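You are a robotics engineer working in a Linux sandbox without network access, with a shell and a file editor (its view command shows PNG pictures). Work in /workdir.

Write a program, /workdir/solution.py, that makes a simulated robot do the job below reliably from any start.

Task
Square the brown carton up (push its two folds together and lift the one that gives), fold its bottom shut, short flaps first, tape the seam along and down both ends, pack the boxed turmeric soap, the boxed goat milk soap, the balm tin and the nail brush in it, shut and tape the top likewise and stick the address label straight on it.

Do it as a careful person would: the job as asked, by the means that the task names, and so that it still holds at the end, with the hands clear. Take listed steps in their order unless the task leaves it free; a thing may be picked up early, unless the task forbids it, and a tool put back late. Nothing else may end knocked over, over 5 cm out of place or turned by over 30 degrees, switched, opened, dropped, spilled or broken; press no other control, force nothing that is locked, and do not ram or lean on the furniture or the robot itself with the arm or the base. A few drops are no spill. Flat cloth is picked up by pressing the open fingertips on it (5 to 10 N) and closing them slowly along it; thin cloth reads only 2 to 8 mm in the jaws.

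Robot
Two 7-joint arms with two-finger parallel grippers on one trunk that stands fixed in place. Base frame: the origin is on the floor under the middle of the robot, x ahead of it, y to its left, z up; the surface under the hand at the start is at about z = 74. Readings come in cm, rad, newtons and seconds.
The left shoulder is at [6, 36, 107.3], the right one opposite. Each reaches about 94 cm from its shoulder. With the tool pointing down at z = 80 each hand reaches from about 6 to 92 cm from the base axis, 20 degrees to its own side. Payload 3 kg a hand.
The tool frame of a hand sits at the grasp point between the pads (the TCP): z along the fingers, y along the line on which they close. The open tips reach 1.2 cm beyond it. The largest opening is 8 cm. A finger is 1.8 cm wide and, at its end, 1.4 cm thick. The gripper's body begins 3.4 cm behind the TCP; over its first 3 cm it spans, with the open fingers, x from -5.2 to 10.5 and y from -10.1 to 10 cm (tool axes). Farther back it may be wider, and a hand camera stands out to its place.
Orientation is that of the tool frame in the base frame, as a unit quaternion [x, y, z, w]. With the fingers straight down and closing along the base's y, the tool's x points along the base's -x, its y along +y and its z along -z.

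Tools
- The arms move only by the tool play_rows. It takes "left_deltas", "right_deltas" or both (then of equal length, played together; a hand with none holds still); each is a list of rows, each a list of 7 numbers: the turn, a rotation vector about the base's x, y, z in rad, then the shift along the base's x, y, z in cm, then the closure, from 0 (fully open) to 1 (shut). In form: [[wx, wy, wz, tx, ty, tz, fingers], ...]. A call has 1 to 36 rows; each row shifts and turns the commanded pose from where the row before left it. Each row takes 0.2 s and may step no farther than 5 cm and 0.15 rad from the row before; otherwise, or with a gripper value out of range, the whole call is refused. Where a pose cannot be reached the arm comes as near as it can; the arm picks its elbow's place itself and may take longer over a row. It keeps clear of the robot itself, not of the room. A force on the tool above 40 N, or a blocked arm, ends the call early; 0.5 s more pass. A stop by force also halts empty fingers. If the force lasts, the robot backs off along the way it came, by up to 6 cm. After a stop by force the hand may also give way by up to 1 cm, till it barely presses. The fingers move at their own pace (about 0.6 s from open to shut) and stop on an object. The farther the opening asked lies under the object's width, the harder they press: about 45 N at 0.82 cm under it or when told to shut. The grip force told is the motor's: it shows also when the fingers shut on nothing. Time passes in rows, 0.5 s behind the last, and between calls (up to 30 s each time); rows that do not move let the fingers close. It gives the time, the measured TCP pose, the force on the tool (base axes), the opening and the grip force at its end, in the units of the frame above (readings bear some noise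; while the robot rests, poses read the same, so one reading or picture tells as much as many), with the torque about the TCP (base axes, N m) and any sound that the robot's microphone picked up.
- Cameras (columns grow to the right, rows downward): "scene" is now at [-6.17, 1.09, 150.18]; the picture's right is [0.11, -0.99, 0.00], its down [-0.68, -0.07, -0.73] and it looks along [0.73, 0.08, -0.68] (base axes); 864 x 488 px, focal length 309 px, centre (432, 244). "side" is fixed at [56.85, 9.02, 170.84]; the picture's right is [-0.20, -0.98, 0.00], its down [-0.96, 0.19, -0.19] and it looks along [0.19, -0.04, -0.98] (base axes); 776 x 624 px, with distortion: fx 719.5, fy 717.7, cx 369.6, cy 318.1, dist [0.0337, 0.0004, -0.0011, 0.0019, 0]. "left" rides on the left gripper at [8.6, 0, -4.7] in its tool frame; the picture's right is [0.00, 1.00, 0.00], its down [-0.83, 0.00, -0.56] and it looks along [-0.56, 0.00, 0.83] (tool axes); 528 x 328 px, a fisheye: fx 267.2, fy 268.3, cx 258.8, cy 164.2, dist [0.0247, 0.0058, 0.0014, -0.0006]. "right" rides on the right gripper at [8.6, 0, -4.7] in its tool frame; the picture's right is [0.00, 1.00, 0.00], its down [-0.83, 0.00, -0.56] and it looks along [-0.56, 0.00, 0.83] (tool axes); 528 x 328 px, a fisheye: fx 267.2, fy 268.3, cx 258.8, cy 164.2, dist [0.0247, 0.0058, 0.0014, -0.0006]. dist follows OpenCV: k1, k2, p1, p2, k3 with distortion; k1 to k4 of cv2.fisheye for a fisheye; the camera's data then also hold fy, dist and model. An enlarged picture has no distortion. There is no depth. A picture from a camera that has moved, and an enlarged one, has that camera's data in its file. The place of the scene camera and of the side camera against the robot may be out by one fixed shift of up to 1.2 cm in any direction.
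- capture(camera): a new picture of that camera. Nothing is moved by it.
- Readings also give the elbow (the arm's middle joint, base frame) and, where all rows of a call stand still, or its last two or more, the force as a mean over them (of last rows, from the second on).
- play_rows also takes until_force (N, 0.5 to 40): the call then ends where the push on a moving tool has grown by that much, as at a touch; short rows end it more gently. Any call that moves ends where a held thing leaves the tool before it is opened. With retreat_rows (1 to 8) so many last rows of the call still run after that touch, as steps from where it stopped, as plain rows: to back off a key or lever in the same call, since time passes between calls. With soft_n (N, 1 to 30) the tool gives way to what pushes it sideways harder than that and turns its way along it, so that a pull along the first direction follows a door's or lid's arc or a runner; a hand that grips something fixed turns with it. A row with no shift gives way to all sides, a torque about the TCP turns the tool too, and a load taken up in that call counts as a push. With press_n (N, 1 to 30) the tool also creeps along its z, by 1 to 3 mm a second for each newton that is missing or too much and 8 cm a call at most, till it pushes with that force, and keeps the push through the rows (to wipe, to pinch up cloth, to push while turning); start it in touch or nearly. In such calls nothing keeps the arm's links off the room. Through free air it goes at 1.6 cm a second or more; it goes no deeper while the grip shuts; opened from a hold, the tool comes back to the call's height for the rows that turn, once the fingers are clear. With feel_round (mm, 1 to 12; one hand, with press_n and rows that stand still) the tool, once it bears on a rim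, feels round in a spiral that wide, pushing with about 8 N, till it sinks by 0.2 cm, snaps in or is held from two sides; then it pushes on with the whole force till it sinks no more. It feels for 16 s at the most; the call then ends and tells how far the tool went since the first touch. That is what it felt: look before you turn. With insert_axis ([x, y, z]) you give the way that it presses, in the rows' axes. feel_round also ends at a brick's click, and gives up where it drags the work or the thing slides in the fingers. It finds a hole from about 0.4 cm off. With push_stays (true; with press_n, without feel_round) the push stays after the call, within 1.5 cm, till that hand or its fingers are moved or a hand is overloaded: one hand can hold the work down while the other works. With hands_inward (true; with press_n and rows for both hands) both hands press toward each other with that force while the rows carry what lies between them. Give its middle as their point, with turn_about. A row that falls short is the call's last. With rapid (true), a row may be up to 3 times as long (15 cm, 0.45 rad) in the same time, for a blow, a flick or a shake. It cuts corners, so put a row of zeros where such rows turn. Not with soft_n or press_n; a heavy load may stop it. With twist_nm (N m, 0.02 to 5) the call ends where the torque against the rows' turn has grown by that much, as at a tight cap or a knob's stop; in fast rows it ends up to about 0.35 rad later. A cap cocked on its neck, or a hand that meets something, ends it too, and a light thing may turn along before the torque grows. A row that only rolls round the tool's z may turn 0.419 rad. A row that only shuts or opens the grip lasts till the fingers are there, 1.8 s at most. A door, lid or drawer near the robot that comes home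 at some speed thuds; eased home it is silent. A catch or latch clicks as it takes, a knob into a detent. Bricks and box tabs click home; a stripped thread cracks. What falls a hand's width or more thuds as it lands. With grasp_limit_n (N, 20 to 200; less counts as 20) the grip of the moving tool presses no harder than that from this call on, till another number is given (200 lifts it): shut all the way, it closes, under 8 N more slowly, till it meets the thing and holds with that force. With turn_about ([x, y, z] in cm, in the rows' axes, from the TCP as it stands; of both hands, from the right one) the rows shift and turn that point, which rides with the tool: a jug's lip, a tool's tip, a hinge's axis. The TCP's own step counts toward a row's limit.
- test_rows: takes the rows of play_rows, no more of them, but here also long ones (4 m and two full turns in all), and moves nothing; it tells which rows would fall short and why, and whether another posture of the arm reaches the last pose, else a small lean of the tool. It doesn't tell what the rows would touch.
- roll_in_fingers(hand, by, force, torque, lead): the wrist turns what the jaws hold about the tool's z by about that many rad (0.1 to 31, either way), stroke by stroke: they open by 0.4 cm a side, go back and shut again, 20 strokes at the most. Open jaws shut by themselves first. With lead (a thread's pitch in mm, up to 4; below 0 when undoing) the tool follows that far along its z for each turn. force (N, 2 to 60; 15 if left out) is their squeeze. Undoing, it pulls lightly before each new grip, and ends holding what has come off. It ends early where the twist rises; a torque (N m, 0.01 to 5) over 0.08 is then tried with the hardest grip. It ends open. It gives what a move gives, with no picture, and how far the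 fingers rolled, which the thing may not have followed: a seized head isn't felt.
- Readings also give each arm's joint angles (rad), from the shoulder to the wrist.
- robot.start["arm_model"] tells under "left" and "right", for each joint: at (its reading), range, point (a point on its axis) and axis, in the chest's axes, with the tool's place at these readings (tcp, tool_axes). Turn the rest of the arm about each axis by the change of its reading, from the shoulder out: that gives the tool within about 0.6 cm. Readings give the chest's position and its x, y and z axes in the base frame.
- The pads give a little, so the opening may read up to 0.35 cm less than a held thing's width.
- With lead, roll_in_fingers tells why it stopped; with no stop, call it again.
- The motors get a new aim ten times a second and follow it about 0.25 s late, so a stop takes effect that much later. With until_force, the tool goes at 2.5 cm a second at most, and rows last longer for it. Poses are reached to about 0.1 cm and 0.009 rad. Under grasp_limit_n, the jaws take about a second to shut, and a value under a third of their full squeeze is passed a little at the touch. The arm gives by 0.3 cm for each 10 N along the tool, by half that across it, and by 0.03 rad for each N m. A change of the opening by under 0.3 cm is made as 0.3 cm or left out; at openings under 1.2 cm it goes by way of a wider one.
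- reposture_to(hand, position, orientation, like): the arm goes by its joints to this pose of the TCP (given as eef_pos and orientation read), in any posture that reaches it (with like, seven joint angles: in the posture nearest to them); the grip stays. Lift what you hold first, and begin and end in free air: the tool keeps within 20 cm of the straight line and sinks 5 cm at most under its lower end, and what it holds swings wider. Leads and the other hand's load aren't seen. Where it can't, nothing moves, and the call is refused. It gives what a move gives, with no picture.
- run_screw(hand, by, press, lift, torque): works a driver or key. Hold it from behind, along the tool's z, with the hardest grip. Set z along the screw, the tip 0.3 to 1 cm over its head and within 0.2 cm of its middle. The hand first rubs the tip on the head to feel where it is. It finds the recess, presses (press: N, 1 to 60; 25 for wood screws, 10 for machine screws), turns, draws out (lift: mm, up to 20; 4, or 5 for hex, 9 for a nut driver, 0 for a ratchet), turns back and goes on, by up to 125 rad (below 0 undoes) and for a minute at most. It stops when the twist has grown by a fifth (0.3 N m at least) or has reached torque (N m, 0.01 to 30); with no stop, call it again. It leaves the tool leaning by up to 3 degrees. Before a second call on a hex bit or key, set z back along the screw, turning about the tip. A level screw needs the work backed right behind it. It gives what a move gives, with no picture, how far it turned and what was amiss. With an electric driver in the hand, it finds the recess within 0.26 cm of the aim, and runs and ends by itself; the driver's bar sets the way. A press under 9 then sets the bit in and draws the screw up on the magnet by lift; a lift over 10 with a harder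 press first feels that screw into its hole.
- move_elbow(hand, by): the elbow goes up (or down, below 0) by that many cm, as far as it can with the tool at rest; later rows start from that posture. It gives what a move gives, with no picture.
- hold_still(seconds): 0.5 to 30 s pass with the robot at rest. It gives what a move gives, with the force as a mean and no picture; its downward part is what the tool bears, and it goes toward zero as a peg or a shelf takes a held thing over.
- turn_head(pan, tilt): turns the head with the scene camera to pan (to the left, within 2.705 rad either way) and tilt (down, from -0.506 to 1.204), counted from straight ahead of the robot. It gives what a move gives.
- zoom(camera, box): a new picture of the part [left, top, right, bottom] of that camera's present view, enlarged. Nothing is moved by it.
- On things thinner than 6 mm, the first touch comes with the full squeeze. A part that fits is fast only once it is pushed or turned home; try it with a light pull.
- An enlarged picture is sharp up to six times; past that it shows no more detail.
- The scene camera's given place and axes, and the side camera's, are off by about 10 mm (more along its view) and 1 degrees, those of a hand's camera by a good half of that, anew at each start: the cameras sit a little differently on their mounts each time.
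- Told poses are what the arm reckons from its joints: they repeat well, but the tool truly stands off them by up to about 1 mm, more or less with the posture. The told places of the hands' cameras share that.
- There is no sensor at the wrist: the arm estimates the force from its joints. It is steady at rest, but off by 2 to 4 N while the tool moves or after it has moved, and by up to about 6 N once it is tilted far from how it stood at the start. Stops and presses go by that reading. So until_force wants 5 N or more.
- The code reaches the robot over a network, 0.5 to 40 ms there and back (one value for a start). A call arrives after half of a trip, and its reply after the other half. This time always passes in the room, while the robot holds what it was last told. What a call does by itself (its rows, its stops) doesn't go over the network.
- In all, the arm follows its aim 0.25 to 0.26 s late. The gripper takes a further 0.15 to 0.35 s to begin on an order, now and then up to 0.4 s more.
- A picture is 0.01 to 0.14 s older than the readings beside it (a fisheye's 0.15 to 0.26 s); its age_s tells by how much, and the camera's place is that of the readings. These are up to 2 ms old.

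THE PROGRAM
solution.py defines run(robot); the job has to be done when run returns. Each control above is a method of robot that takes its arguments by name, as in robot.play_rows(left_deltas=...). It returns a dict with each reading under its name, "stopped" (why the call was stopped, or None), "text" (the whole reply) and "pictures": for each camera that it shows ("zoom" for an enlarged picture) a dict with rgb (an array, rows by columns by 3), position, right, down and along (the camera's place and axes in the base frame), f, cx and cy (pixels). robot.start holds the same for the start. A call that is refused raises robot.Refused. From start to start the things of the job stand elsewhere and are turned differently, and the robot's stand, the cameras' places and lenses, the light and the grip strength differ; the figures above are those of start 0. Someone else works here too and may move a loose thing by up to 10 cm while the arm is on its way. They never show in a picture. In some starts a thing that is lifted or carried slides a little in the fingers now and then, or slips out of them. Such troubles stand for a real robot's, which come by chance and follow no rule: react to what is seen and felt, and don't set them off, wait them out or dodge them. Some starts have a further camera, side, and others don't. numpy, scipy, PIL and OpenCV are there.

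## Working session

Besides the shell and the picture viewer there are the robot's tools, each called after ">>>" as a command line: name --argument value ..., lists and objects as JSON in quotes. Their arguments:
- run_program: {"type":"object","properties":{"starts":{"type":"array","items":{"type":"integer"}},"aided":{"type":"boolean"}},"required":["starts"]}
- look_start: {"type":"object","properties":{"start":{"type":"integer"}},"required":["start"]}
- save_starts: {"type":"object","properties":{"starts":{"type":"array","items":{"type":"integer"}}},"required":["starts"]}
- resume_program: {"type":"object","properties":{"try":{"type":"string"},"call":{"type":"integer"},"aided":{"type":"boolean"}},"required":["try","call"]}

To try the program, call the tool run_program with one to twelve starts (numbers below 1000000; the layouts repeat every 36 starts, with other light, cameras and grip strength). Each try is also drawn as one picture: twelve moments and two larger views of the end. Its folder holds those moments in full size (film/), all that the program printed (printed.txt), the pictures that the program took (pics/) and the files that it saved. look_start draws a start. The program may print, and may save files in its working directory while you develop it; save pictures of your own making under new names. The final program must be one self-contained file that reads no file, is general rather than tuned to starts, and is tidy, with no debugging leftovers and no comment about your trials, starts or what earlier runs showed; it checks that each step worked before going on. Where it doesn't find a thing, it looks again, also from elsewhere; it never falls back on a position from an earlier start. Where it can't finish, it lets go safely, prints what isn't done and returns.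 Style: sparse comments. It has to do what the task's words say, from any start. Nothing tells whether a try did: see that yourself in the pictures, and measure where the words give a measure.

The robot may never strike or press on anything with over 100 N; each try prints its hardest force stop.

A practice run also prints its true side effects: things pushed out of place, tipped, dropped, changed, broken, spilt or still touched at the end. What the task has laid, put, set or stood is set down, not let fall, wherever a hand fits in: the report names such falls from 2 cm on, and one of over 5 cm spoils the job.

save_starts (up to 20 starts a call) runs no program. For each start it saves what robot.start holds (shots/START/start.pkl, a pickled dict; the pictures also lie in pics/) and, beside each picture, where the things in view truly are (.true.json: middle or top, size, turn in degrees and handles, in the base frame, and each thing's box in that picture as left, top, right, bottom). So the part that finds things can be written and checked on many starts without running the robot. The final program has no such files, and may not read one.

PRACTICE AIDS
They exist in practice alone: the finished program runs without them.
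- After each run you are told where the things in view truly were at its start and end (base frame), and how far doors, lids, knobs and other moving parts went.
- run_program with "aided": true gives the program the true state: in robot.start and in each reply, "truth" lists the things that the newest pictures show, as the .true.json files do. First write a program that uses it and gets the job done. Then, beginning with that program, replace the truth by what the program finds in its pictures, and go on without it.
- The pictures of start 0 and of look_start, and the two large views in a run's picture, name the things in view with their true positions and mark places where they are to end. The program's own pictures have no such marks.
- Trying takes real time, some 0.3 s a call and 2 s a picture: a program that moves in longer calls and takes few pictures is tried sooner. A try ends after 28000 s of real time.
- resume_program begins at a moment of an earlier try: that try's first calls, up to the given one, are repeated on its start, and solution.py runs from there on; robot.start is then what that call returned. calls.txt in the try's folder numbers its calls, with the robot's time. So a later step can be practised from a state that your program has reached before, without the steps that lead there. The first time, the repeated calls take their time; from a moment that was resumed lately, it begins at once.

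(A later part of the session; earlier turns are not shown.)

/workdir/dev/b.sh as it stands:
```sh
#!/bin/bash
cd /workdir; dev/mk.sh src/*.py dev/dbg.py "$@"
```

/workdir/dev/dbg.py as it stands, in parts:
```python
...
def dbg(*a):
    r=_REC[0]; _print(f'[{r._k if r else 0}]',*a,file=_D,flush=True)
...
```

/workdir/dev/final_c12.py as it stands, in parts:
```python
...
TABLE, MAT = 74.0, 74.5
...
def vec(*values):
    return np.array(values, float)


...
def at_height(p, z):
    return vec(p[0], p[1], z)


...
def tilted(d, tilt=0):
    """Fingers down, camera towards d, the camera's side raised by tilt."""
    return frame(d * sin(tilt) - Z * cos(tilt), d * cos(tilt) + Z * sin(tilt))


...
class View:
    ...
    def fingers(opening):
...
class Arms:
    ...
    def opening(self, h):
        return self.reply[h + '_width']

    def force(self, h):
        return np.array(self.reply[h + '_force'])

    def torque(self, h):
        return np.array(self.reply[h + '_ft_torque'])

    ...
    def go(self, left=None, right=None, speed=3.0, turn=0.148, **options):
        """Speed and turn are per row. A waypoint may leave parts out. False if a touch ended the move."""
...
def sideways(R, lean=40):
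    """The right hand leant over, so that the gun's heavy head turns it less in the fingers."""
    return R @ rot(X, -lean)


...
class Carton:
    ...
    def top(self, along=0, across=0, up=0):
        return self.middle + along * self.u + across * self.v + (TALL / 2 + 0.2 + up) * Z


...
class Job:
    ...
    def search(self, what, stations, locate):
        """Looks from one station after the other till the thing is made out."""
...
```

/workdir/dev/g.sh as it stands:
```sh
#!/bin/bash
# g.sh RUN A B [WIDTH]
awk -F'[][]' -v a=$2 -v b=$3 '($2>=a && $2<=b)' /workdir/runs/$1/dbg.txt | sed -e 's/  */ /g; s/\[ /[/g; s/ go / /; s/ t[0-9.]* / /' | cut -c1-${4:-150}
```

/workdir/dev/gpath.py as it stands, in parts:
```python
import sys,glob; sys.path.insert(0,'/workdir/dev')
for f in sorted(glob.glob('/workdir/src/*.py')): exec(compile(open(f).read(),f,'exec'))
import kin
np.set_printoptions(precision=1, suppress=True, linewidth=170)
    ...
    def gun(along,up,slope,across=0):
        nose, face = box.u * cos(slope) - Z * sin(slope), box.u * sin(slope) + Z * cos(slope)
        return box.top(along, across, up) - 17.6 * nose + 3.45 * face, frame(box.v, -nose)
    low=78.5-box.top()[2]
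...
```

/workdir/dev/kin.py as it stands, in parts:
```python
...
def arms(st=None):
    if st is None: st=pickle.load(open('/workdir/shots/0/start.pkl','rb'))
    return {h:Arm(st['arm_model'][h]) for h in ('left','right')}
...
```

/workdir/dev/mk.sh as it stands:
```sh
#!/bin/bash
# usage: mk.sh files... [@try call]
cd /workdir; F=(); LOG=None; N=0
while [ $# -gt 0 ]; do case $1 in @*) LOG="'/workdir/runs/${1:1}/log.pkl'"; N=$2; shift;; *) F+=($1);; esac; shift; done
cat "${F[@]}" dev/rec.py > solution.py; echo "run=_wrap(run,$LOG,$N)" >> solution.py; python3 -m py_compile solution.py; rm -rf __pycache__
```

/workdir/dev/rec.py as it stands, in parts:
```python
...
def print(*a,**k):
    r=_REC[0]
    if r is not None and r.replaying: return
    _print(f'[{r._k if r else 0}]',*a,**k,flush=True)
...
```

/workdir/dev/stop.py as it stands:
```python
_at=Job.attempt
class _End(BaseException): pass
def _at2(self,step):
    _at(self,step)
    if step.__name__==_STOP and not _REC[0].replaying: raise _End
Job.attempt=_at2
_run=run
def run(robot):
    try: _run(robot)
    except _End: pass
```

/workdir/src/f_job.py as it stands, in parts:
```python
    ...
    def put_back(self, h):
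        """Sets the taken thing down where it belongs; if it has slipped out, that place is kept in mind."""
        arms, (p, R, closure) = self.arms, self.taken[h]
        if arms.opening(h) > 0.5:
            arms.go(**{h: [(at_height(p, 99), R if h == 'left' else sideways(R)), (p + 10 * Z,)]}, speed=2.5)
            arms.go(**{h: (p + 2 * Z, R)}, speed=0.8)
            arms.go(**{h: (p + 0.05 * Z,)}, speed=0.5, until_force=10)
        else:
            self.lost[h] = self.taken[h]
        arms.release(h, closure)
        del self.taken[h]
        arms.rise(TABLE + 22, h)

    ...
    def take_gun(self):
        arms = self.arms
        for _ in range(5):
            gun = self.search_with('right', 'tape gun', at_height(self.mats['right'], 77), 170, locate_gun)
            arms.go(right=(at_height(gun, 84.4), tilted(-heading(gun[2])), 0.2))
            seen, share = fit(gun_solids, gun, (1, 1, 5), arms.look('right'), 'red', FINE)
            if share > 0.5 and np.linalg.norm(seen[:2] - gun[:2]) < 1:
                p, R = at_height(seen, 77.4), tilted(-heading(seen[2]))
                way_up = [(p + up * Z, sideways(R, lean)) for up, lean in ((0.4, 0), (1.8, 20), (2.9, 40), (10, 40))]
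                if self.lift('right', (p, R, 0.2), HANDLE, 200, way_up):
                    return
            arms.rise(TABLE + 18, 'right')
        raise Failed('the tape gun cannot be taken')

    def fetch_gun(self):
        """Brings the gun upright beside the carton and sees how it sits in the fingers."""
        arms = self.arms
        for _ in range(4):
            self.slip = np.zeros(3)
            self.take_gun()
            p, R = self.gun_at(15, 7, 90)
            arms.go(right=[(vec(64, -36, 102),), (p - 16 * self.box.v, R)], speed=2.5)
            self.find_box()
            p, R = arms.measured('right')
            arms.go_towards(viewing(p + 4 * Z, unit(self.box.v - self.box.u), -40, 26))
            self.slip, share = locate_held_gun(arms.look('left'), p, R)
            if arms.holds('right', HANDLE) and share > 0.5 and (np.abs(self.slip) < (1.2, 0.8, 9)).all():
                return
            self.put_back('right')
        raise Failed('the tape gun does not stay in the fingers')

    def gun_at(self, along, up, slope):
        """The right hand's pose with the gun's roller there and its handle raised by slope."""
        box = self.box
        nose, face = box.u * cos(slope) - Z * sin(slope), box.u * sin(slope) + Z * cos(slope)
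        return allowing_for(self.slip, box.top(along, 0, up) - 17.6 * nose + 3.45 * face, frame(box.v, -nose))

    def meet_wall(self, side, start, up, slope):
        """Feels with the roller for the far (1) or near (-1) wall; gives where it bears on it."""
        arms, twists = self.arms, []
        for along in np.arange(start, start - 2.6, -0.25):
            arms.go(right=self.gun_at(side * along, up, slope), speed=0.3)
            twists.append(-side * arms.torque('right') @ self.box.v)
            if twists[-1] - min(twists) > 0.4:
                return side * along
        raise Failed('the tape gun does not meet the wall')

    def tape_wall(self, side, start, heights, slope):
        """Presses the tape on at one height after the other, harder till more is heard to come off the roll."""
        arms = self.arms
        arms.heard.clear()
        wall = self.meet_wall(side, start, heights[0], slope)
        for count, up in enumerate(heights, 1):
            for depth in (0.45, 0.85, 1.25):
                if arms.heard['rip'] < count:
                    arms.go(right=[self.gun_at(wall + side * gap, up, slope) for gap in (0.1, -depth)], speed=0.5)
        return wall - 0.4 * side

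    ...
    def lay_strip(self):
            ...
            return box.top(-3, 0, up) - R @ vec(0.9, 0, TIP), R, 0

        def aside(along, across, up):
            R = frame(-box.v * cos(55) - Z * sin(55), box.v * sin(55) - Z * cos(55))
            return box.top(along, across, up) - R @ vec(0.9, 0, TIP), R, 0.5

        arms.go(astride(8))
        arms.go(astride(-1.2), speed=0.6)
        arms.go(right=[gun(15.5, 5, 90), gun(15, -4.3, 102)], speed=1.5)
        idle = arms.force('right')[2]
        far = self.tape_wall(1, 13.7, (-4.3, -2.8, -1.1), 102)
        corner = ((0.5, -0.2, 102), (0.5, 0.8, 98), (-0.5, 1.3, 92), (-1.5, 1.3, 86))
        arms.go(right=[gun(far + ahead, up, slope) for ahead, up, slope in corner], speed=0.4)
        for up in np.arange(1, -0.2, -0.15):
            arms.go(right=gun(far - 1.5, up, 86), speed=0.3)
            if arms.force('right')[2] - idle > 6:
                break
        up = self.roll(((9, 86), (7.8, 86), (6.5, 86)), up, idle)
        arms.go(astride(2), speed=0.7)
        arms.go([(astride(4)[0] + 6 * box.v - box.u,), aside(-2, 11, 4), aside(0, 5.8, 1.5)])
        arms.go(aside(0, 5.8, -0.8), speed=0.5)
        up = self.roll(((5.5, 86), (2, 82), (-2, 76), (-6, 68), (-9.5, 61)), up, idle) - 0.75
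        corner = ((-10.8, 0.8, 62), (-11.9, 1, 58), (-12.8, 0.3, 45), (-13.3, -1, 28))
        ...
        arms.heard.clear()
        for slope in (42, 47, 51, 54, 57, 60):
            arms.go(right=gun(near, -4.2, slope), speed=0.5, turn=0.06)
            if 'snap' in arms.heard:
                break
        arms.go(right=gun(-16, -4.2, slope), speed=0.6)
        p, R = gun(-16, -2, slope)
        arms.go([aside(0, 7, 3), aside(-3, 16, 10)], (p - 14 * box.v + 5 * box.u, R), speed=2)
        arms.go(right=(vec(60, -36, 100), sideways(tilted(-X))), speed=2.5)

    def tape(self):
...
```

```bash
cd /workdir; sed -i "s#'/workdir/src/\*.py'#'/workdir/src/[a-d]_*.py'#" dev/gpath.py; sed -i "s/^import kin/import kin\n/" dev/gpath.py; python3 dev/gpath.py
```

```text
in 0 [ 67.7 -22.8  94.9] gun low 76.4 hand low 80.7 gun-box 6.2 hand-box 7.9 err 0.0 marg 0.96 [-0.8  0.7  0.7  2.   1.5  1.1 -0.1]
in 1 [ 79.1 -22.3  96.1] gun low 76.0 hand low 86.5 gun-box 2.3 hand-box 4.2 err 0.0 marg 0.81 [-0.6  0.9  0.7  1.6  1.4  1.1  0.8]
in 2 [83.1 -9.9 96.1] gun low 77.1 hand low 90.9 gun-box 2.3 hand-box -1.4 err 0.0 marg 0.70 [-0.3  1.   0.6  1.3  1.4  0.9  0.8]
in 3 [ 86.6 -11.  103.6] gun low 77.1 hand low 90.9 gun-box 2.0 hand-box -1.4 err 0.0 marg 0.71 [-0.2  1.   0.5  1.2  1.4  1.   1.2]
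in 0 [ 67.7 -22.8  94.9] gun low 76.2 hand low 80.7 gun-box 6.2 hand-box 7.9 err 0.0 marg 1.00 [-0.8  0.7  0.8  2.   1.4  1.1 -0.1]
in 1 [ 79.1 -22.3  96.1] gun low 76.0 hand low 86.5 gun-box 2.3 hand-box 4.2 err 0.0 marg 0.81 [-0.6  0.9  0.7  1.6  1.3  1.1  0.8]
in 2 [83.1 -9.9 96.1] gun low 77.1 hand low 90.9 gun-box 2.3 hand-box -1.4 err 0.0 marg 0.70 [-0.3  1.   0.6  1.3  1.4  0.9  0.8]
in 3 [ 86.6 -11.  103.6] gun low 77.1 hand low 90.9 gun-box 2.0 hand-box -1.4 err 0.0 marg 0.71 [-0.2  1.   0.5  1.2  1.4  1.   1.2]
in 0 [ 67.7 -22.8  94.9] gun low 76.5 hand low 80.7 gun-box 6.2 hand-box 7.9 err 0.0 marg 0.79 [-0.7  0.7  0.7  2.   1.5  1.1 -0.1]
in 1 [ 79.1 -22.3  96.1] gun low 76.0 hand low 86.5 gun-box 2.3 hand-box 4.2 err 0.0 marg 0.82 [-0.6  0.9  0.7  1.6  1.4  1.1  0.8]
in 2 [83.1 -9.9 96.1] gun low 77.1 hand low 90.9 gun-box 2.3 hand-box -1.4 err 0.0 marg 0.70 [-0.3  1.   0.6  1.3  1.4  0.9  0.8]
in 3 [ 86.6 -11.  103.6] gun low 77.1 hand low 90.9 gun-box 2.0 hand-box -1.4 err 0.0 marg 0.71 [-0.2  1.   0.5  1.2  1.4  1.   1.2]
near28 0 [ 43.9   2.8 106.9] gun low 90.1 hand low 97.5 gun-box -2.5 hand-box 7.9 err 0.0 marg 0.44 [ 0.6 -0.1  0.   2.6  2.4  1.  -0.3]
near28 1 [ 39.7   4.2 101.7] gun low 88.6 hand low 91.2 gun-box -0.5 hand-box 8.3 err 0.0 marg 0.34 [ 1.  -0.1 -0.3  2.7  2.5  1.1 -0.8]
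near28 2 [40.8  3.9 98.5] gun low 85.4 hand low 88.0 gun-box -1.0 hand-box 9.1 err 0.0 marg 0.34 [ 0.8  0.1 -0.1  2.7  2.5  1.2 -0.8]
near28 3 [ 47.1   1.8 103.6] gun low 84.9 hand low 88.0 gun-box -1.4 hand-box 5.1 err 0.0 marg 0.35 [ 0.6  0.  -0.   2.5  2.3  1.1 -0.2]
near28 4 [ 43.5   3.  103.6] gun low 85.3 hand low 95.2 gun-box -1.1 hand-box 5.1 err 0.0 marg 0.43 [ 0.7 -0.1 -0.1  2.6  2.4  1.1 -0.2]
near28 5 [ 42.3 -13.5 105.8] gun low 85.3 hand low 95.2 gun-box 0.1 hand-box 6.6 err 0.0 marg 0.19 [ 1.1 -0.6 -0.9  2.8  1.8  0.9 -0.2]
near28 6 [ 70.  -39.   87.4] gun low 82.1 hand low 83.7 gun-box 5.2 hand-box 8.3 err 0.0 marg 0.20 [ 0.3  0.8 -0.7  1.6  1.1  1.5 -0.9]
near14 0 [ 43.9   2.8 106.9] gun low 90.1 hand low 97.5 gun-box -2.5 hand-box 7.9 err 0.0 marg 0.44 [ 0.6 -0.1  0.   2.6  2.4  1.  -0.3]
near14 1 [37.5  4.9 98. ] gun low 88.7 hand low 87.4 gun-box -0.7 hand-box 8.3 err 0.0 marg 0.26 [ 0.8  0.  -0.1  2.7  2.6  1.2 -1.1]
near14 2 [38.5  4.6 94.8] gun low 85.6 hand low 84.2 gun-box -0.8 hand-box 11.5 err 0.0 marg 0.26 [ 0.   0.2  0.7  2.7  2.5  1.2 -1.2]
near14 3 [ 47.1   1.8 103.6] gun low 84.5 hand low 84.2 gun-box -1.9 hand-box 5.1 err 0.0 marg 0.34 [-1.   0.7  1.6  2.5  2.2  0.6 -0.6]
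near14 4 [ 43.5   3.  103.6] gun low 85.3 hand low 95.2 gun-box -1.1 hand-box 5.1 err 0.0 marg 0.51 [-1.   0.7  1.6  2.5  2.3  0.7 -0.7]
near14 5 [ 42.3 -13.5 105.8] gun low 85.3 hand low 95.2 gun-box 0.1 hand-box 6.6 err 0.0 marg 0.23 [-1.7  1.1  1.9  2.8  1.7  0.4 -0.3]
near14 6 [ 70.  -39.   87.4] gun low 82.1 hand low 83.7 gun-box 5.2 hand-box 8.3 err 0.0 marg 0.23 [-0.8  0.8  0.7  1.6  0.2  1.1 -0.5]
near4 0 [ 43.9   2.8 106.9] gun low 90.1 hand low 97.5 gun-box -2.5 hand-box 7.9 err 0.0 marg 0.44 [ 0.6 -0.1  0.   2.6  2.4  1.  -0.3]
near4 1 [36.5  5.3 95.1] gun low 88.7 hand low 84.7 gun-box -1.1 hand-box 8.1 err 0.0 marg 0.24 [ 0.6  0.1  0.2  2.7  2.6  1.3 -1.4]
near4 2 [37.5  4.9 91.9] gun low 85.8 hand low 81.5 gun-box -0.6 hand-box 12.8 err 0.0 marg 0.24 [-0.7  0.9  1.2  2.6  2.4  0.8 -2. ]
near4 3 [ 47.1   1.8 103.6] gun low 84.2 hand low 81.5 gun-box -2.4 hand-box 5.0 err 0.0 marg 0.46 [-1.   0.7  1.6  2.5  2.2  0.6 -0.6]
near4 4 [ 43.5   3.  103.6] gun low 85.3 hand low 95.2 gun-box -1.1 hand-box 5.1 err 0.0 marg 0.51 [-1.   0.7  1.6  2.5  2.3  0.7 -0.7]
near4 5 [ 42.3 -13.5 105.8] gun low 85.3 hand low 95.2 gun-box 0.1 hand-box 6.6 err 0.0 marg 0.23 [-1.7  1.1  1.9  2.8  1.7  0.4 -0.3]
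near4 6 [ 70.  -39.   87.4] gun low 82.1 hand low 83.7 gun-box 5.2 hand-box 8.3 err 0.0 marg 0.23 [-0.8  0.8  0.7  1.6  0.2  1.1 -0.5]
in 0 [ 67.7 -22.8  94.9] gun low 76.4 hand low 80.7 gun-box 6.2 hand-box 7.9 err 0.0 marg 0.96 [-0.8  0.7  0.7  2.   1.5  1.1 -0.1]
in 1 [ 79.1 -22.3  96.1] gun low 76.0 hand low 86.5 gun-box 2.3 hand-box 6.5 err 0.0 marg 0.81 [-0.6  0.9  0.7  1.6  1.4  1.1  0.8]
in 2 [83.1 -9.9 96.1] gun low 77.1 hand low 90.9 gun-box 2.3 hand-box 4.9 err 0.0 marg 0.70 [-0.3  1.   0.6  1.3  1.4  0.9  0.8]
in 3 [ 86.6 -11.   96.2] gun low 77.1 hand low 90.7 gun-box 2.0 hand-box 4.9 err 0.0 marg 0.63 [-0.2  1.1  0.5  1.1  1.5  1.   1.1]
in 0 [ 67.7 -22.8  94.9] gun low 76.2 hand low 80.7 gun-box 6.2 hand-box 7.9 err 0.0 marg 1.00 [-0.8  0.7  0.8  2.   1.4  1.1 -0.1]
in 1 [ 79.1 -22.3  96.1] gun low 76.0 hand low 86.5 gun-box 2.3 hand-box 6.5 err 0.0 marg 0.81 [-0.6  0.9  0.7  1.6  1.3  1.1  0.8]
in 2 [83.1 -9.9 96.1] gun low 77.1 hand low 90.9 gun-box 2.3 hand-box 4.9 err 0.0 marg 0.70 [-0.3  1.   0.6  1.3  1.4  0.9  0.8]
in 3 [ 86.6 -11.   96.2] gun low 77.1 hand low 90.7 gun-box 2.0 hand-box 4.9 err 0.0 marg 0.63 [-0.2  1.1  0.5  1.1  1.5  1.   1.1]
in 0 [ 67.7 -22.8  94.9] gun low 76.5 hand low 80.7 gun-box 6.2 hand-box 7.9 err 0.0 marg 0.79 [-0.7  0.7  0.7  2.   1.5  1.1 -0.1]
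in 1 [ 79.1 -22.3  96.1] gun low 76.0 hand low 86.5 gun-box 2.3 hand-box 6.5 err 0.0 marg 0.82 [-0.6  0.9  0.7  1.6  1.4  1.1  0.8]
in 2 [83.1 -9.9 96.1] gun low 77.1 hand low 90.9 gun-box 2.3 hand-box 4.9 err 0.0 marg 0.70 [-0.3  1.   0.6  1.3  1.4  0.9  0.8]
in 3 [ 86.6 -11.   96.2] gun low 77.1 hand low 90.7 gun-box 2.0 hand-box 4.9 err 0.0 marg 0.63 [-0.2  1.1  0.5  1.1  1.5  1.   1.1]
near28 0 [43.9  2.8 99.5] gun low 82.7 hand low 90.1 gun-box -2.5 hand-box 7.9 err 0.0 marg 0.48 [-0.8  0.4  1.4  2.6  2.3  0.9 -0.7]
near28 1 [39.7  4.2 94.3] gun low 81.2 hand low 83.8 gun-box -0.5 hand-box 8.3 err 0.0 marg 0.48 [-0.7  0.9  1.3  2.6  2.4  0.8 -1.5]
near28 2 [40.8  3.9 91.1] gun low 78.0 hand low 80.6 gun-box -1.0 hand-box 9.1 err 0.0 marg 0.48 [-0.7  0.9  1.2  2.5  2.3  0.8 -1.5]
near28 3 [47.1  1.8 96.2] gun low 77.5 hand low 80.6 gun-box -1.4 hand-box 5.1 err 0.0 marg 0.52 [-0.8  0.8  1.3  2.4  2.2  0.7 -0.8]
near28 4 [43.5  3.  96.2] gun low 77.9 hand low 87.8 gun-box -1.1 hand-box 5.1 err 0.0 marg 0.53 [-0.8  0.8  1.3  2.5  2.3  0.7 -0.9]
near28 5 [ 42.3 -13.5  98.4] gun low 77.9 hand low 87.8 gun-box 0.1 hand-box 6.6 err 0.0 marg 0.25 [-1.5  0.9  1.6  2.8  1.7  0.6 -0.5]
near28 6 [ 70.  -39.   87.4] gun low 79.8 hand low 83.7 gun-box 5.2 hand-box 8.3 err 0.0 marg 0.25 [-0.7  0.8  0.6  1.6  0.3  1.1 -0.5]
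near14 0 [43.9  2.8 99.5] gun low 82.7 hand low 90.1 gun-box -2.5 hand-box 7.9 err 0.0 marg 0.48 [-0.8  0.4  1.4  2.6  2.3  0.9 -0.7]
near14 1 [37.5  4.9 90.6] gun low 81.3 hand low 80.0 gun-box -0.7 hand-box 8.3 err 0.0 marg 0.47 [-0.6  0.9  1.2  2.6  2.3  0.9 -1.8]
near14 2 [38.5  4.6 87.4] gun low 78.2 hand low 76.8 gun-box -0.8 hand-box 11.5 err 0.0 marg 0.48 [-0.6  1.   1.1  2.5  2.3  0.9 -1.8]
near14 3 [47.1  1.8 96.2] gun low 77.1 hand low 76.8 gun-box -1.9 hand-box 5.1 err 0.0 marg 0.53 [-0.8  0.8  1.3  2.4  2.2  0.7 -0.8]
near14 4 [43.5  3.  96.2] gun low 77.9 hand low 87.8 gun-box -1.1 hand-box 5.1 err 0.0 marg 0.53 [-0.8  0.8  1.3  2.5  2.3  0.7 -0.9]
near14 5 [ 42.3 -13.5  98.4] gun low 77.9 hand low 87.8 gun-box 0.1 hand-box 6.6 err 0.0 marg 0.25 [-1.5  0.9  1.6  2.8  1.7  0.6 -0.5]
near14 6 [ 70.  -39.   87.4] gun low 79.8 hand low 83.7 gun-box 5.2 hand-box 8.3 err 0.0 marg 0.25 [-0.7  0.8  0.6  1.6  0.3  1.1 -0.5]
near4 0 [43.9  2.8 99.5] gun low 82.7 hand low 90.1 gun-box -2.5 hand-box 7.9 err 0.0 marg 0.48 [-0.8  0.4  1.4  2.6  2.3  0.9 -0.7]
near4 1 [36.5  5.3 87.7] gun low 81.3 hand low 77.3 gun-box -1.1 hand-box 8.1 err 0.0 marg 0.49 [-0.6  1.   1.1  2.5  2.3  0.9 -2. ]
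near4 2 [37.5  4.9 84.5] gun low 78.4 hand low 74.1 gun-box -0.6 hand-box 12.8 err 0.0 marg 0.49 [-0.5  1.   1.   2.5  2.2  0.9 -2. ]
near4 3 [47.1  1.8 96.2] gun low 76.8 hand low 74.1 gun-box -2.4 hand-box 5.0 err 0.0 marg 0.55 [-0.8  0.9  1.3  2.4  2.2  0.7 -0.8]
near4 4 [43.5  3.  96.2] gun low 77.9 hand low 87.8 gun-box -1.1 hand-box 5.1 err 0.0 marg 0.53 [-0.8  0.8  1.3  2.5  2.3  0.7 -0.9]
near4 5 [ 42.3 -13.5  98.4] gun low 77.9 hand low 87.8 gun-box 0.1 hand-box 6.6 err 0.0 marg 0.25 [-1.5  0.9  1.6  2.8  1.7  0.6 -0.5]
near4 6 [ 70.  -39.   87.4] gun low 79.8 hand low 83.7 gun-box 5.2 hand-box 8.3 err 0.0 marg 0.25 [-0.7  0.8  0.6  1.6  0.3  1.1 -0.5]
```

```bash
cd /workdir; python3 - <<'E'
import re
p='src/f_job.py'; s=open(p).read()
s=s.replace("""            arms.go(**{h: [(at_height(p, 99), R if h == 'left' else sideways(R)), (p + 10 * Z,)]}, speed=2.5)
""","""            above = at_height(p, np.clip(arms.pose[h][0][2], p[2] + 10, 99))
            arms.go(**{h: [(above, R if h == 'left' else sideways(R)), (p + 10 * Z,)]}, speed=2.5)
""")
s=s.replace("((0.4, 0), (1.8, 20), (2.9, 40), (10, 40))","((0.4, 0), (1.8, 20), (2.9, 40), (8, 40))")
s=s.replace('''        """Brings the gun upright beside the carton and sees how it sits in the fingers."""''','''        """Carries the gun low to the carton's side, sets it upright and sees how it sits in the fingers."""''')
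s=s.replace("""            p, R = self.gun_at(15, 7, 90)
            arms.go(right=[(vec(64, -36, 102),), (p - 16 * self.box.v, R)], speed=2.5)
""","""            low = TABLE + 5 - self.box.top()[2]
            arms.go(right=[self.gun_at(15, low, 55, -17), self.gun_at(15, low, 90, -13.5)], speed=2)
""")
s=s.replace("def gun_at(self, along, up, slope):","def gun_at(self, along, up, slope, across=0):")
s=s.replace("box.top(along, 0, up) - 17.6 * nose","box.top(along, across, up) - 17.6 * nose")
s=s.replace("""            twists.append(-side * arms.torque('right') @ self.box.v)
            if twists[-1] - min(twists) > 0.4:
""","""            twists.append(side * (0.05 * arms.force('right') @ self.box.u - arms.torque('right') @ self.box.v))
            if twists[-1] - min(twists) > 0.48:
""")
s=s.replace("""            for depth in (0.45, 0.85, 1.25):
                if arms.heard['rip'] < count:
                    arms.go(right=[self.gun_at(wall + side * gap, up, slope) for gap in (0.1, -depth)], speed=0.5)
""","""            for run_up, depth, speed in ((0.1, 0.45, 0.5), (0.1, 0.85, 0.5), (0.1, 1.25, 0.5), (1, 1.25, 2.3)):
                if arms.heard['rip'] < count:
                    arms.go(right=[self.gun_at(wall + side * gap, up, slope) for gap in (run_up, -depth)], speed=speed)
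""")
s=s.replace("""        arms.go(right=[gun(15.5, 5, 90), gun(15, -4.3, 102)], speed=1.5)
        idle = arms.force('right')[2]
        far = self.tape_wall(1, 13.7, (-4.3, -2.8, -1.1), 102)
        corner = ((0.5, -0.2, 102), (0.5, 0.8, 98), (-0.5, 1.3, 92), (-1.5, 1.3, 86))
        arms.go(right=[gun(far + ahead, up, slope) for ahead, up, slope in corner], speed=0.4)
        for up in np.arange(1, -0.2, -0.15):
""","""        arms.go(right=gun(15, -4.3, 102), speed=1.5)
        idle, snug = arms.force('right')[2], arms.opening('right')
        far = self.tape_wall(1, 13.7, (-4.3, -2.8, -1.1), 102)
        # Jaws that were pried apart have let the gun slide down a little.
        sag = np.clip(10 * (arms.opening('right') - snug), 0, 1.2)
        corner = ((0.5, -0.2, 102), (0.5, 0.8, 98), (-0.5, 1.3, 92), (-1.5, 1.3, 86))
        arms.go(right=[gun(far + ahead, up + sag, slope) for ahead, up, slope in corner], speed=0.4)
        for up in np.arange(1 + sag, -0.2, -0.15):
""")
s=s.replace("""        arms.go(right=(vec(60, -36, 100), sideways(tilted(-X))), speed=2.5)
""","""        arms.go(right=(vec(64, -36, 88), sideways(tilted(-X))), speed=2.5)
""")
open(p,'w').write(s)
E
cat > dev/once.py <<'E'
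_lg=Job.let_go
def _lg2(self):
    import traceback; e=_sys.exc_info(); dbg('MISHAP',e[1]); raise _End
Job.let_go=_lg2
E
echo "_STOP='tape'" > dev/st.py; dev/b.sh dev/st.py dev/stop.py dev/once.py @091_start145 148
```

```text
(no output)
```

>>> resume_program --try "091_start145" --call 148 --aided true

```text
start 145: the program ran to its end; ended at 327 s after 69 calls; force stops 0; side effects: order carton front bottom is still touched; order gun is still touched; picture: runs/094_start145/film.png
truly, at the start (base frame, cm): brown carton middle [69.1, 3.4, 74.2], turned -98.0 degrees; boxed turmeric soap middle [61.9, 23.3, 75.8], turned -85.0 degrees; brown carton inside top [65.0, 4.0, 81.8], turned -98.0 degrees; boxed goat milk soap middle [61.4, 35.3, 75.8], turned -80.0 degrees; balm tin middle [71.9, 23.2, 75.8], turned -88.0 degrees; nail brush middle [71.8, 35.2, 75.9], turned -94.0 degrees; address label middle [85.9, 24.2, 81.5], turned -81.0 degrees; brown carton back bottom flap middle [58.5, -10.2, 75.1], turned to 0.0 degrees (shut 90.0, open 0.0); brown carton right bottom flap middle [58.4, -13.7, 74.4], turned to -0.0 degrees (shut 90.0, open 0.0); goods mat middle [66.8, 29.5, 74.2], turned -88.0 degrees; brown carton front bottom flap middle [60.6, 4.6, 74.2], turned to 0.0 degrees (shut 90.0, open 0.0); brown carton back wall middle [67.0, -11.4, 75.1], turned to 178.0 degrees (shut 90.0, open 0.0); brown carton left bottom flap middle [61.5, 8.1, 74.8], turned to 0.0 degrees (shut 90.0, open 0.0); brown carton left wall middle [69.6, 6.9, 74.8], turned to 2.0 degrees (shut 90.0, open 0.0); brown carton back top flap middle [75.6, -12.6, 75.1], turned to 0.0 degrees (shut 90.0, open 0.0); brown carton front top flap middle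 [77.7, 2.2, 74.2], turned to 0.0 degrees (shut 90.0, open 0.0)
truly, at the end (base frame, cm): brown carton middle [68.5, 3.1, 86.4], turned 163.0 degrees; boxed turmeric soap middle [61.9, 23.3, 75.8], turned -85.0 degrees; brown carton inside top [66.3, -4.3, 90.6], turned 163.0 degrees; boxed goat milk soap middle [61.4, 35.3, 75.8], turned -80.0 degrees; balm tin middle [71.9, 23.2, 75.8], turned -88.0 degrees; nail brush middle [71.8, 35.2, 75.9], turned -94.0 degrees; address label middle [85.9, 24.2, 81.5], turned -81.0 degrees; brown carton front bottom flap middle [67.4, -0.6, 91.2], turned to 90.5 degrees (shut 90.0, open 0.0); red tape gun middle [47.2, 1.4, 100.0], turned -18.0 degrees; brown carton left bottom flap middle [73.2, -6.4, 90.6], turned to 93.0 degrees (shut 90.0, open 0.0); brown carton right bottom flap middle [59.1, -2.1, 90.7], turned to 92.5 degrees (shut 90.0, open 0.0); brown carton back bottom flap middle [65.0, -7.9, 91.2], turned to 90.4 degrees (shut 90.0, open 0.0); brown carton right wall middle [55.5, -1.0, 86.4], turned to 89.4 degrees (shut 90.0, open 0.0); brown carton left wall middle [76.9, -7.5, 86.4], turned to 89.4 degrees (shut 90.0, open 0.0); brown carton back wall middle [63.9, -11.6, 86.4], turned to 90.6 degrees (shut 90.0, open 0.0); brown carton front top flap middle [68.5, 3.0, 77.8], turned to 1.0 degrees (shut 90.0, open 0.0)
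truly, parts that move: brown carton back bottom flap turns from 90 (shut) to 0 (open) degrees: 0 at the start, -1.9 to 90.5 on the way, 90.4 at the end; brown carton right bottom flap turns from 90 (shut) to 0 (open) degrees: -0 at the start, -0.5 to 157.4 on the way, 92.5 at the end; brown carton front bottom flap turns from 90 (shut) to 0 (open) degrees: 0 at the start, 0 to 90.5 on the way, 90.5 at the end; brown carton back wall turns from 90 (shut) to 0 (open) degrees: 178 at the start, 45.2 to 178 on the way, 90.6 at the end; brown carton left bottom flap turns from 90 (shut) to 0 (open) degrees: 0 at the start, 0 to 157.2 on the way, 93 at the end; brown carton left wall turns from 90 (shut) to 0 (open) degrees: 2 at the start, 2 to 134.8 on the way, 89.4 at the end; brown carton back top flap turns from 90 (shut) to 0 (open) degrees: 0 at the start, -0.3 to 1.4 on the way, 0.9 at the end; brown carton front top flap turns from 90 (shut) to 0 (open) degrees: 0 at the start, 0 to 1.8 on the way, 1 at the end
```

```bash
cd /workdir; dev/g.sh $(ls runs | tail -1) 156 260 110 | grep -v " l \[" | sed -e 's/:[0-9]* r / /; s/>> heard://'
```

```text
[156] lift [68.27 -36.19 77.42] F[0 -1 2] w2.2
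[157] lift [68.24 -36.15 85.39] F[0 0 -3] w2.2
[158] fetch_gun [79.74 -22.5 96.5 ] F[0 0 -3] w2.2 M[-0.1 0.6 -0. ]
[161] SEE find_box:732 standing [66.09 -4.27 -17.01 90.56 75.61 72.93 50.87 50.59] 0.88 | TRUE mid [66.1 -4.2 
[165] SEE held_gun [-0.22 0.18 1.8 ] 0.81 | TRUE [5.72 0.02 -0.15] [-3.68 1.72 0.13] 79.0 92
[168] lay_strip [87.18 -10.91 103.93] F[0 0 -3] w2.2 M[-0.1 0.5 -0.1]
[169] meet_wall [85.95 -10.51 103.88] F[0 1 -2] w2.2 M[-0.1 0.3 0. ]
[170] meet_wall [85.72 -10.44 103.94] F[0 1 -3] w2.2 M[-0. 0.5 0.1]
[171] meet_wall [85.45 -10.36 103.92] F[0 0 -2] w2.2 M[-0.1 0.5 -0.1]
[172] meet_wall [85.2 -10.28 103.89] F[0 0 -3] w2.2 M[-0. 0.4 -0.1]
[173] meet_wall [84.93 -10.25 103.92] F[0 0 -3] w2.2 M[-0. 0.6 0. ]
[174] meet_wall [84.75 -10.14 103.88] F[0 1 -2] w2.2 M[-0.2 0.4 -0. ]
[175] meet_wall [84.6 -10.1 103.88] F[2 0 -3] w2.2 M[0. 0.1 -0. ]
[176] tape_wall [84.17 -10.04 103.96] F[2 -1 -3] w2.23 M[-0.1 0.1 -0.1]
[177] tape_wall [83.76 -9.95 103.91] F[3 0 -3] w2.27 M[-0.3 -0. -0.3]
[178] tape_wall [83.4 -9.86 103.92] F[2 0 -2] w2.31 M[-0.1 0. -0. ]
[179] tape_wall [83.39 -9.79 103.9 ] F[4 -1 -3] w2.32 M[-0.1 -0.1 0.2]  rip
[180] tape_wall [84.2 -10.06 105.42] F[4 -1 -4] w2.23 M[-0. -0.2 -0.1]
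[181] tape_wall [83.82 -9.94 105.47] F[4 -1 -3] w2.27 M[-0.1 -0.2 0. ]
[182] tape_wall [83.47 -9.79 105.41] F[5 -1 -3] w2.31 M[-0.2 -0.2 0.1]
[183] tape_wall [83.39 -9.74 105.34] F[3 -1 -4] w2.33 M[0. -0.1 0. ]
[184] tape_wall [84.21 -10.05 107.18] F[4 1 -3] w2.23 M[-0.2 -0. 0.1]
[185] tape_wall [83.83 -9.9 107.09] F[4 -1 -4] w2.27 M[-0.1 0. 0.2]
[186] tape_wall [83.36 -9.73 107.15] F[4 -1 -3] w2.33 M[-0. -0.2 -0.1]
[187] tape_wall [83.41 -9.71 107.09] F[4 0 -4] w2.33 M[0.1 -0.2 -0.1]
[188] lay_strip [77.96 -8.15 111.97] F[1 0 -2] w2.2 M[-0.2 0.6 0. ]
[189] lay_strip [77.95 -8.11 111.71] F[0 0 -2] w2.2 M[-0. 0.5 0.1]
[190] lay_strip [77.99 -8.14 111.59] F[0 0 -3] w2.2 M[-0. 0.6 0. ]
[191] lay_strip [77.95 -8.13 111.57] F[0 0 1] w2.2 M[-0.2 0.6 0.1]  snap, rip
[192] lay_strip [78. -8.12 111.56] F[0 0 4] w2.2 M[-0. 0.7 0.1]
[193] roll [76.78 -7.67 111.56] F[1 -1 5] w2.2 M[0. 0.4 0.1]  rip
[194] roll [75.65 -7.34 111.57] F[1 -1 6] w2.2 M[0.1 0.6 0.1]
[195] roll [74.4 -6.98 111.56] F[2 0 5] w2.2 M[0.3 0.4 0.1]  rip
[201] roll [73.45 -6.62 111.56] F[1 1 7] w2.2 M[0.1 0.5 0. ]
[202] roll [68.81 -5.2 111.64] F[0 0 8] w2.2 M[-0. 0.6 -0.1]  rip
[203] roll [63.17 -3.57 111.62] F[0 0 6] w2.2 M[0. 0.3 -0.1]  rip
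[204] roll [56.99 -1.69 111.19] F[1 0 4] w2.2 M[-0.1 0.2 0. ]  rip, rip
[205] roll [51.59 -0.07 110.53] F[0 0 4] w2.2 M[-0. 0.3 0. ]  rip
[206] lay_strip [39.91 3.54 102.65] F[-1 1 -2] w2.22 M[0.2 1. -0.2]  rip, rip
[207] meet_wall [40.17 3.54 101.94] F[-3 1 -2] w2.25 M[0.1 1.1 0. ]
[208] meet_wall [40.4 3.52 101.97] F[-3 1 -2] w2.28 M[0.1 1. -0. ]
[209] meet_wall [40.66 3.35 101.95] F[-4 0 -2] w2.33 M[0.1 1. -0.1]
[210] meet_wall [40.87 3.33 101.89] F[-4 1 -2] w2.36 M[0. 1. -0.1]
[211] meet_wall [41.09 3.27 101.94] F[-4 1 -3] w2.4 M[0.1 1.1 -0.2]  rip
[212] meet_wall [41.35 3.2 101.95] F[-4 1 -2] w2.44 M[0.1 1. -0.1]
[213] meet_wall [41.56 3.11 101.98] F[-4 1 -3] w2.48 M[0.2 1.1 -0. ]
[214] meet_wall [41.82 2.99 101.9 ] F[-5 1 -3] w2.52 M[0.2 1.2 -0.1]
[215] meet_wall [42.03 2.97 101.92] F[-4 1 -3] w2.55 M[0.2 1.1 -0.1]
[216] meet_wall [42.31 2.91 101.9 ] F[-4 1 -3] w2.6 M[0.3 1.2 0. ]
[217] meet_wall [42.53 2.79 101.94] F[-4 1 -3] w2.64 M[0.2 1.2 -0.1]
[217] MISHAP the tape gun does not meet the wall
```

```bash
cd /workdir; for v in c9 c10 c11; do echo == $v; grep -h -A12 "gun(15.5" dev/src_$v/f_job.py | cut -c9-140 | head -9; done; python3 - <<'E'
import glob,re,collections
# far wall: torque change at presses with and without a rip (first height only)
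rows=[]
for f in sorted(glob.glob('runs/0[89]*/dbg.txt')):
    L=[l for l in open(f) if re.search(r'go (tape_wall|meet_wall)',l)]
    free=[];first=True
    for l in L:
        m=re.search(r'r \[ *([\d.]+) +(-?[\d.]+) +([\d.]+) *\].* w([\d.]+) M\[ *(-?[\d.]+) +(-?[\d.]+)',l)
        if not m: continue
        x=float(m[1]); M=float(m[5])*.309+float(m[6])*.951
        if x<60: free=[];first=True; continue
        if 'meet_wall' in l: free.append(M)
        if first and len(free)>2:
            base=sum(free[:-1][:4])/len(free[:-1][:4]); d=base-M
            if 'rip' in l: first=False
            if d>.3: rows.append((round(d,1),'rip' in l))
c=collections.Counter(rows); print(sorted(c.items()))
E
```

```text
== c9
arms.go(right=[gun(15.5, 5, 90), gun(15, -4.2, 94)], speed=1.5)
idle = arms.force('right')[2]
far = self.meet_wall(1, 13.7, -4.2, 94) - 0.45
arms.go(right=[gun(far, -4.2, 94), gun(far, -0.9, 94)], speed=0.4)
corner = ((0.5, -0.2, 94), (0.5, 0.8, 93), (-0.5, 1.3, 90), (-1.5, 1.3, 86))
arms.go(right=[gun(far + ahead, up, slope) for ahead, up, slope in corner], speed=0.4)
for up in np.arange(1, -0.2, -0.15):
    arms.go(right=gun(far - 1.5, up, 86), speed=0.3)
    if arms.force('right')[2] - idle > 6:
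== c10
arms.go(right=[gun(15.5, 5, 90), gun(15, -4.2, 102)], speed=1.5)
idle = arms.force('right')[2]
far = self.meet_wall(1, 13.7, -4.2, 102) - 0.45
arms.go(right=[gun(far, -4.2, 102), gun(far, -0.9, 102)], speed=0.4)
corner = ((0.5, -0.2, 102), (0.5, 0.8, 98), (-0.5, 1.3, 92), (-1.5, 1.3, 86))
arms.go(right=[gun(far + ahead, up, slope) for ahead, up, slope in corner], speed=0.4)
for up in np.arange(1, -0.2, -0.15):
    arms.go(right=gun(far - 1.5, up, 86), speed=0.3)
    if arms.force('right')[2] - idle > 6:
== c11
arms.go(right=[gun(15.5, 5, 90), gun(15, -4.3, 102)], speed=1.5)
idle = arms.force('right')[2]
far = self.tape_wall(1, 13.7, (-4.3, -2.8, -1.1), 102)
corner = ((0.5, -0.2, 102), (0.5, 0.8, 98), (-0.5, 1.3, 92), (-1.5, 1.3, 86))
arms.go(right=[gun(far + ahead, up, slope) for ahead, up, slope in corner], speed=0.4)
for up in np.arange(1, -0.2, -0.15):
    arms.go(right=gun(far - 1.5, up, 86), speed=0.3)
    if arms.force('right')[2] - idle > 6:
        break
[((0.3, False), 18), ((0.4, False), 15), ((0.4, True), 1), ((0.5, False), 22), ((0.5, True), 4), ((0.6, False), 11), ((0.6, True), 15), ((0.7, False), 4), ((0.7, True), 9), ((0.8, True), 13), ((0.9, True), 12), ((1.0, True), 1), ((1.2, True), 2)]
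```

```bash
cd /workdir; ls; wc -l src/*; ls dev; cat dev/b.sh dev/final.sh dev/stop.py dev/once.py
```

```text
dev
pics
runs
shots
solution.py
src
start0
   95 src/a_base.py
  216 src/b_vision.py
  135 src/c_robot.py
  201 src/d_models.py
  416 src/e_job.py
  381 src/f_job.py
 1444 total
b.sh
cam.py
cmd2.py
cmdpose.py
com.py
dbg.py
drift.py
e.py
e2.py
e3.py
e4.py
e5.py
e_i.py
e_sq.py
elb.py
ends.py
final.sh
final_c12.py
g.sh
gpath.py
grasps.py
i.py
k2.py
kin.py
lean.py
lf.txt
lib0.py
mk.sh
moved.py
off.py
once.py
op2.py
opens.py
p1.py
rec.py
rip.py
room.py
s.png
sag.py
sag2.py
sheet.py
src_c10
src_c11
src_c12
src_c9
st.py
stop.py
stop2.py
sum.sh
summ.py
summ.txt
t.py
t2.py
t3.py
tr.py
turned.py
unf.py
#!/bin/bash
cd /workdir; dev/mk.sh src/*.py dev/dbg.py "$@"
#!/bin/bash
cd /workdir; cat src/*.py > solution.py; python3 -m py_compile solution.py && echo built; rm -rf __pycache__
_at=Job.attempt
class _End(BaseException): pass
def _at2(self,step):
    _at(self,step)
    if step.__name__==_STOP and not _REC[0].replaying: raise _End
Job.attempt=_at2
_run=run
def run(robot):
    try: _run(robot)
    except _End: pass
_lg=Job.let_go
def _lg2(self):
    import traceback; e=_sys.exc_info(); dbg('MISHAP',e[1]); raise _End
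Job.let_go=_lg2
```

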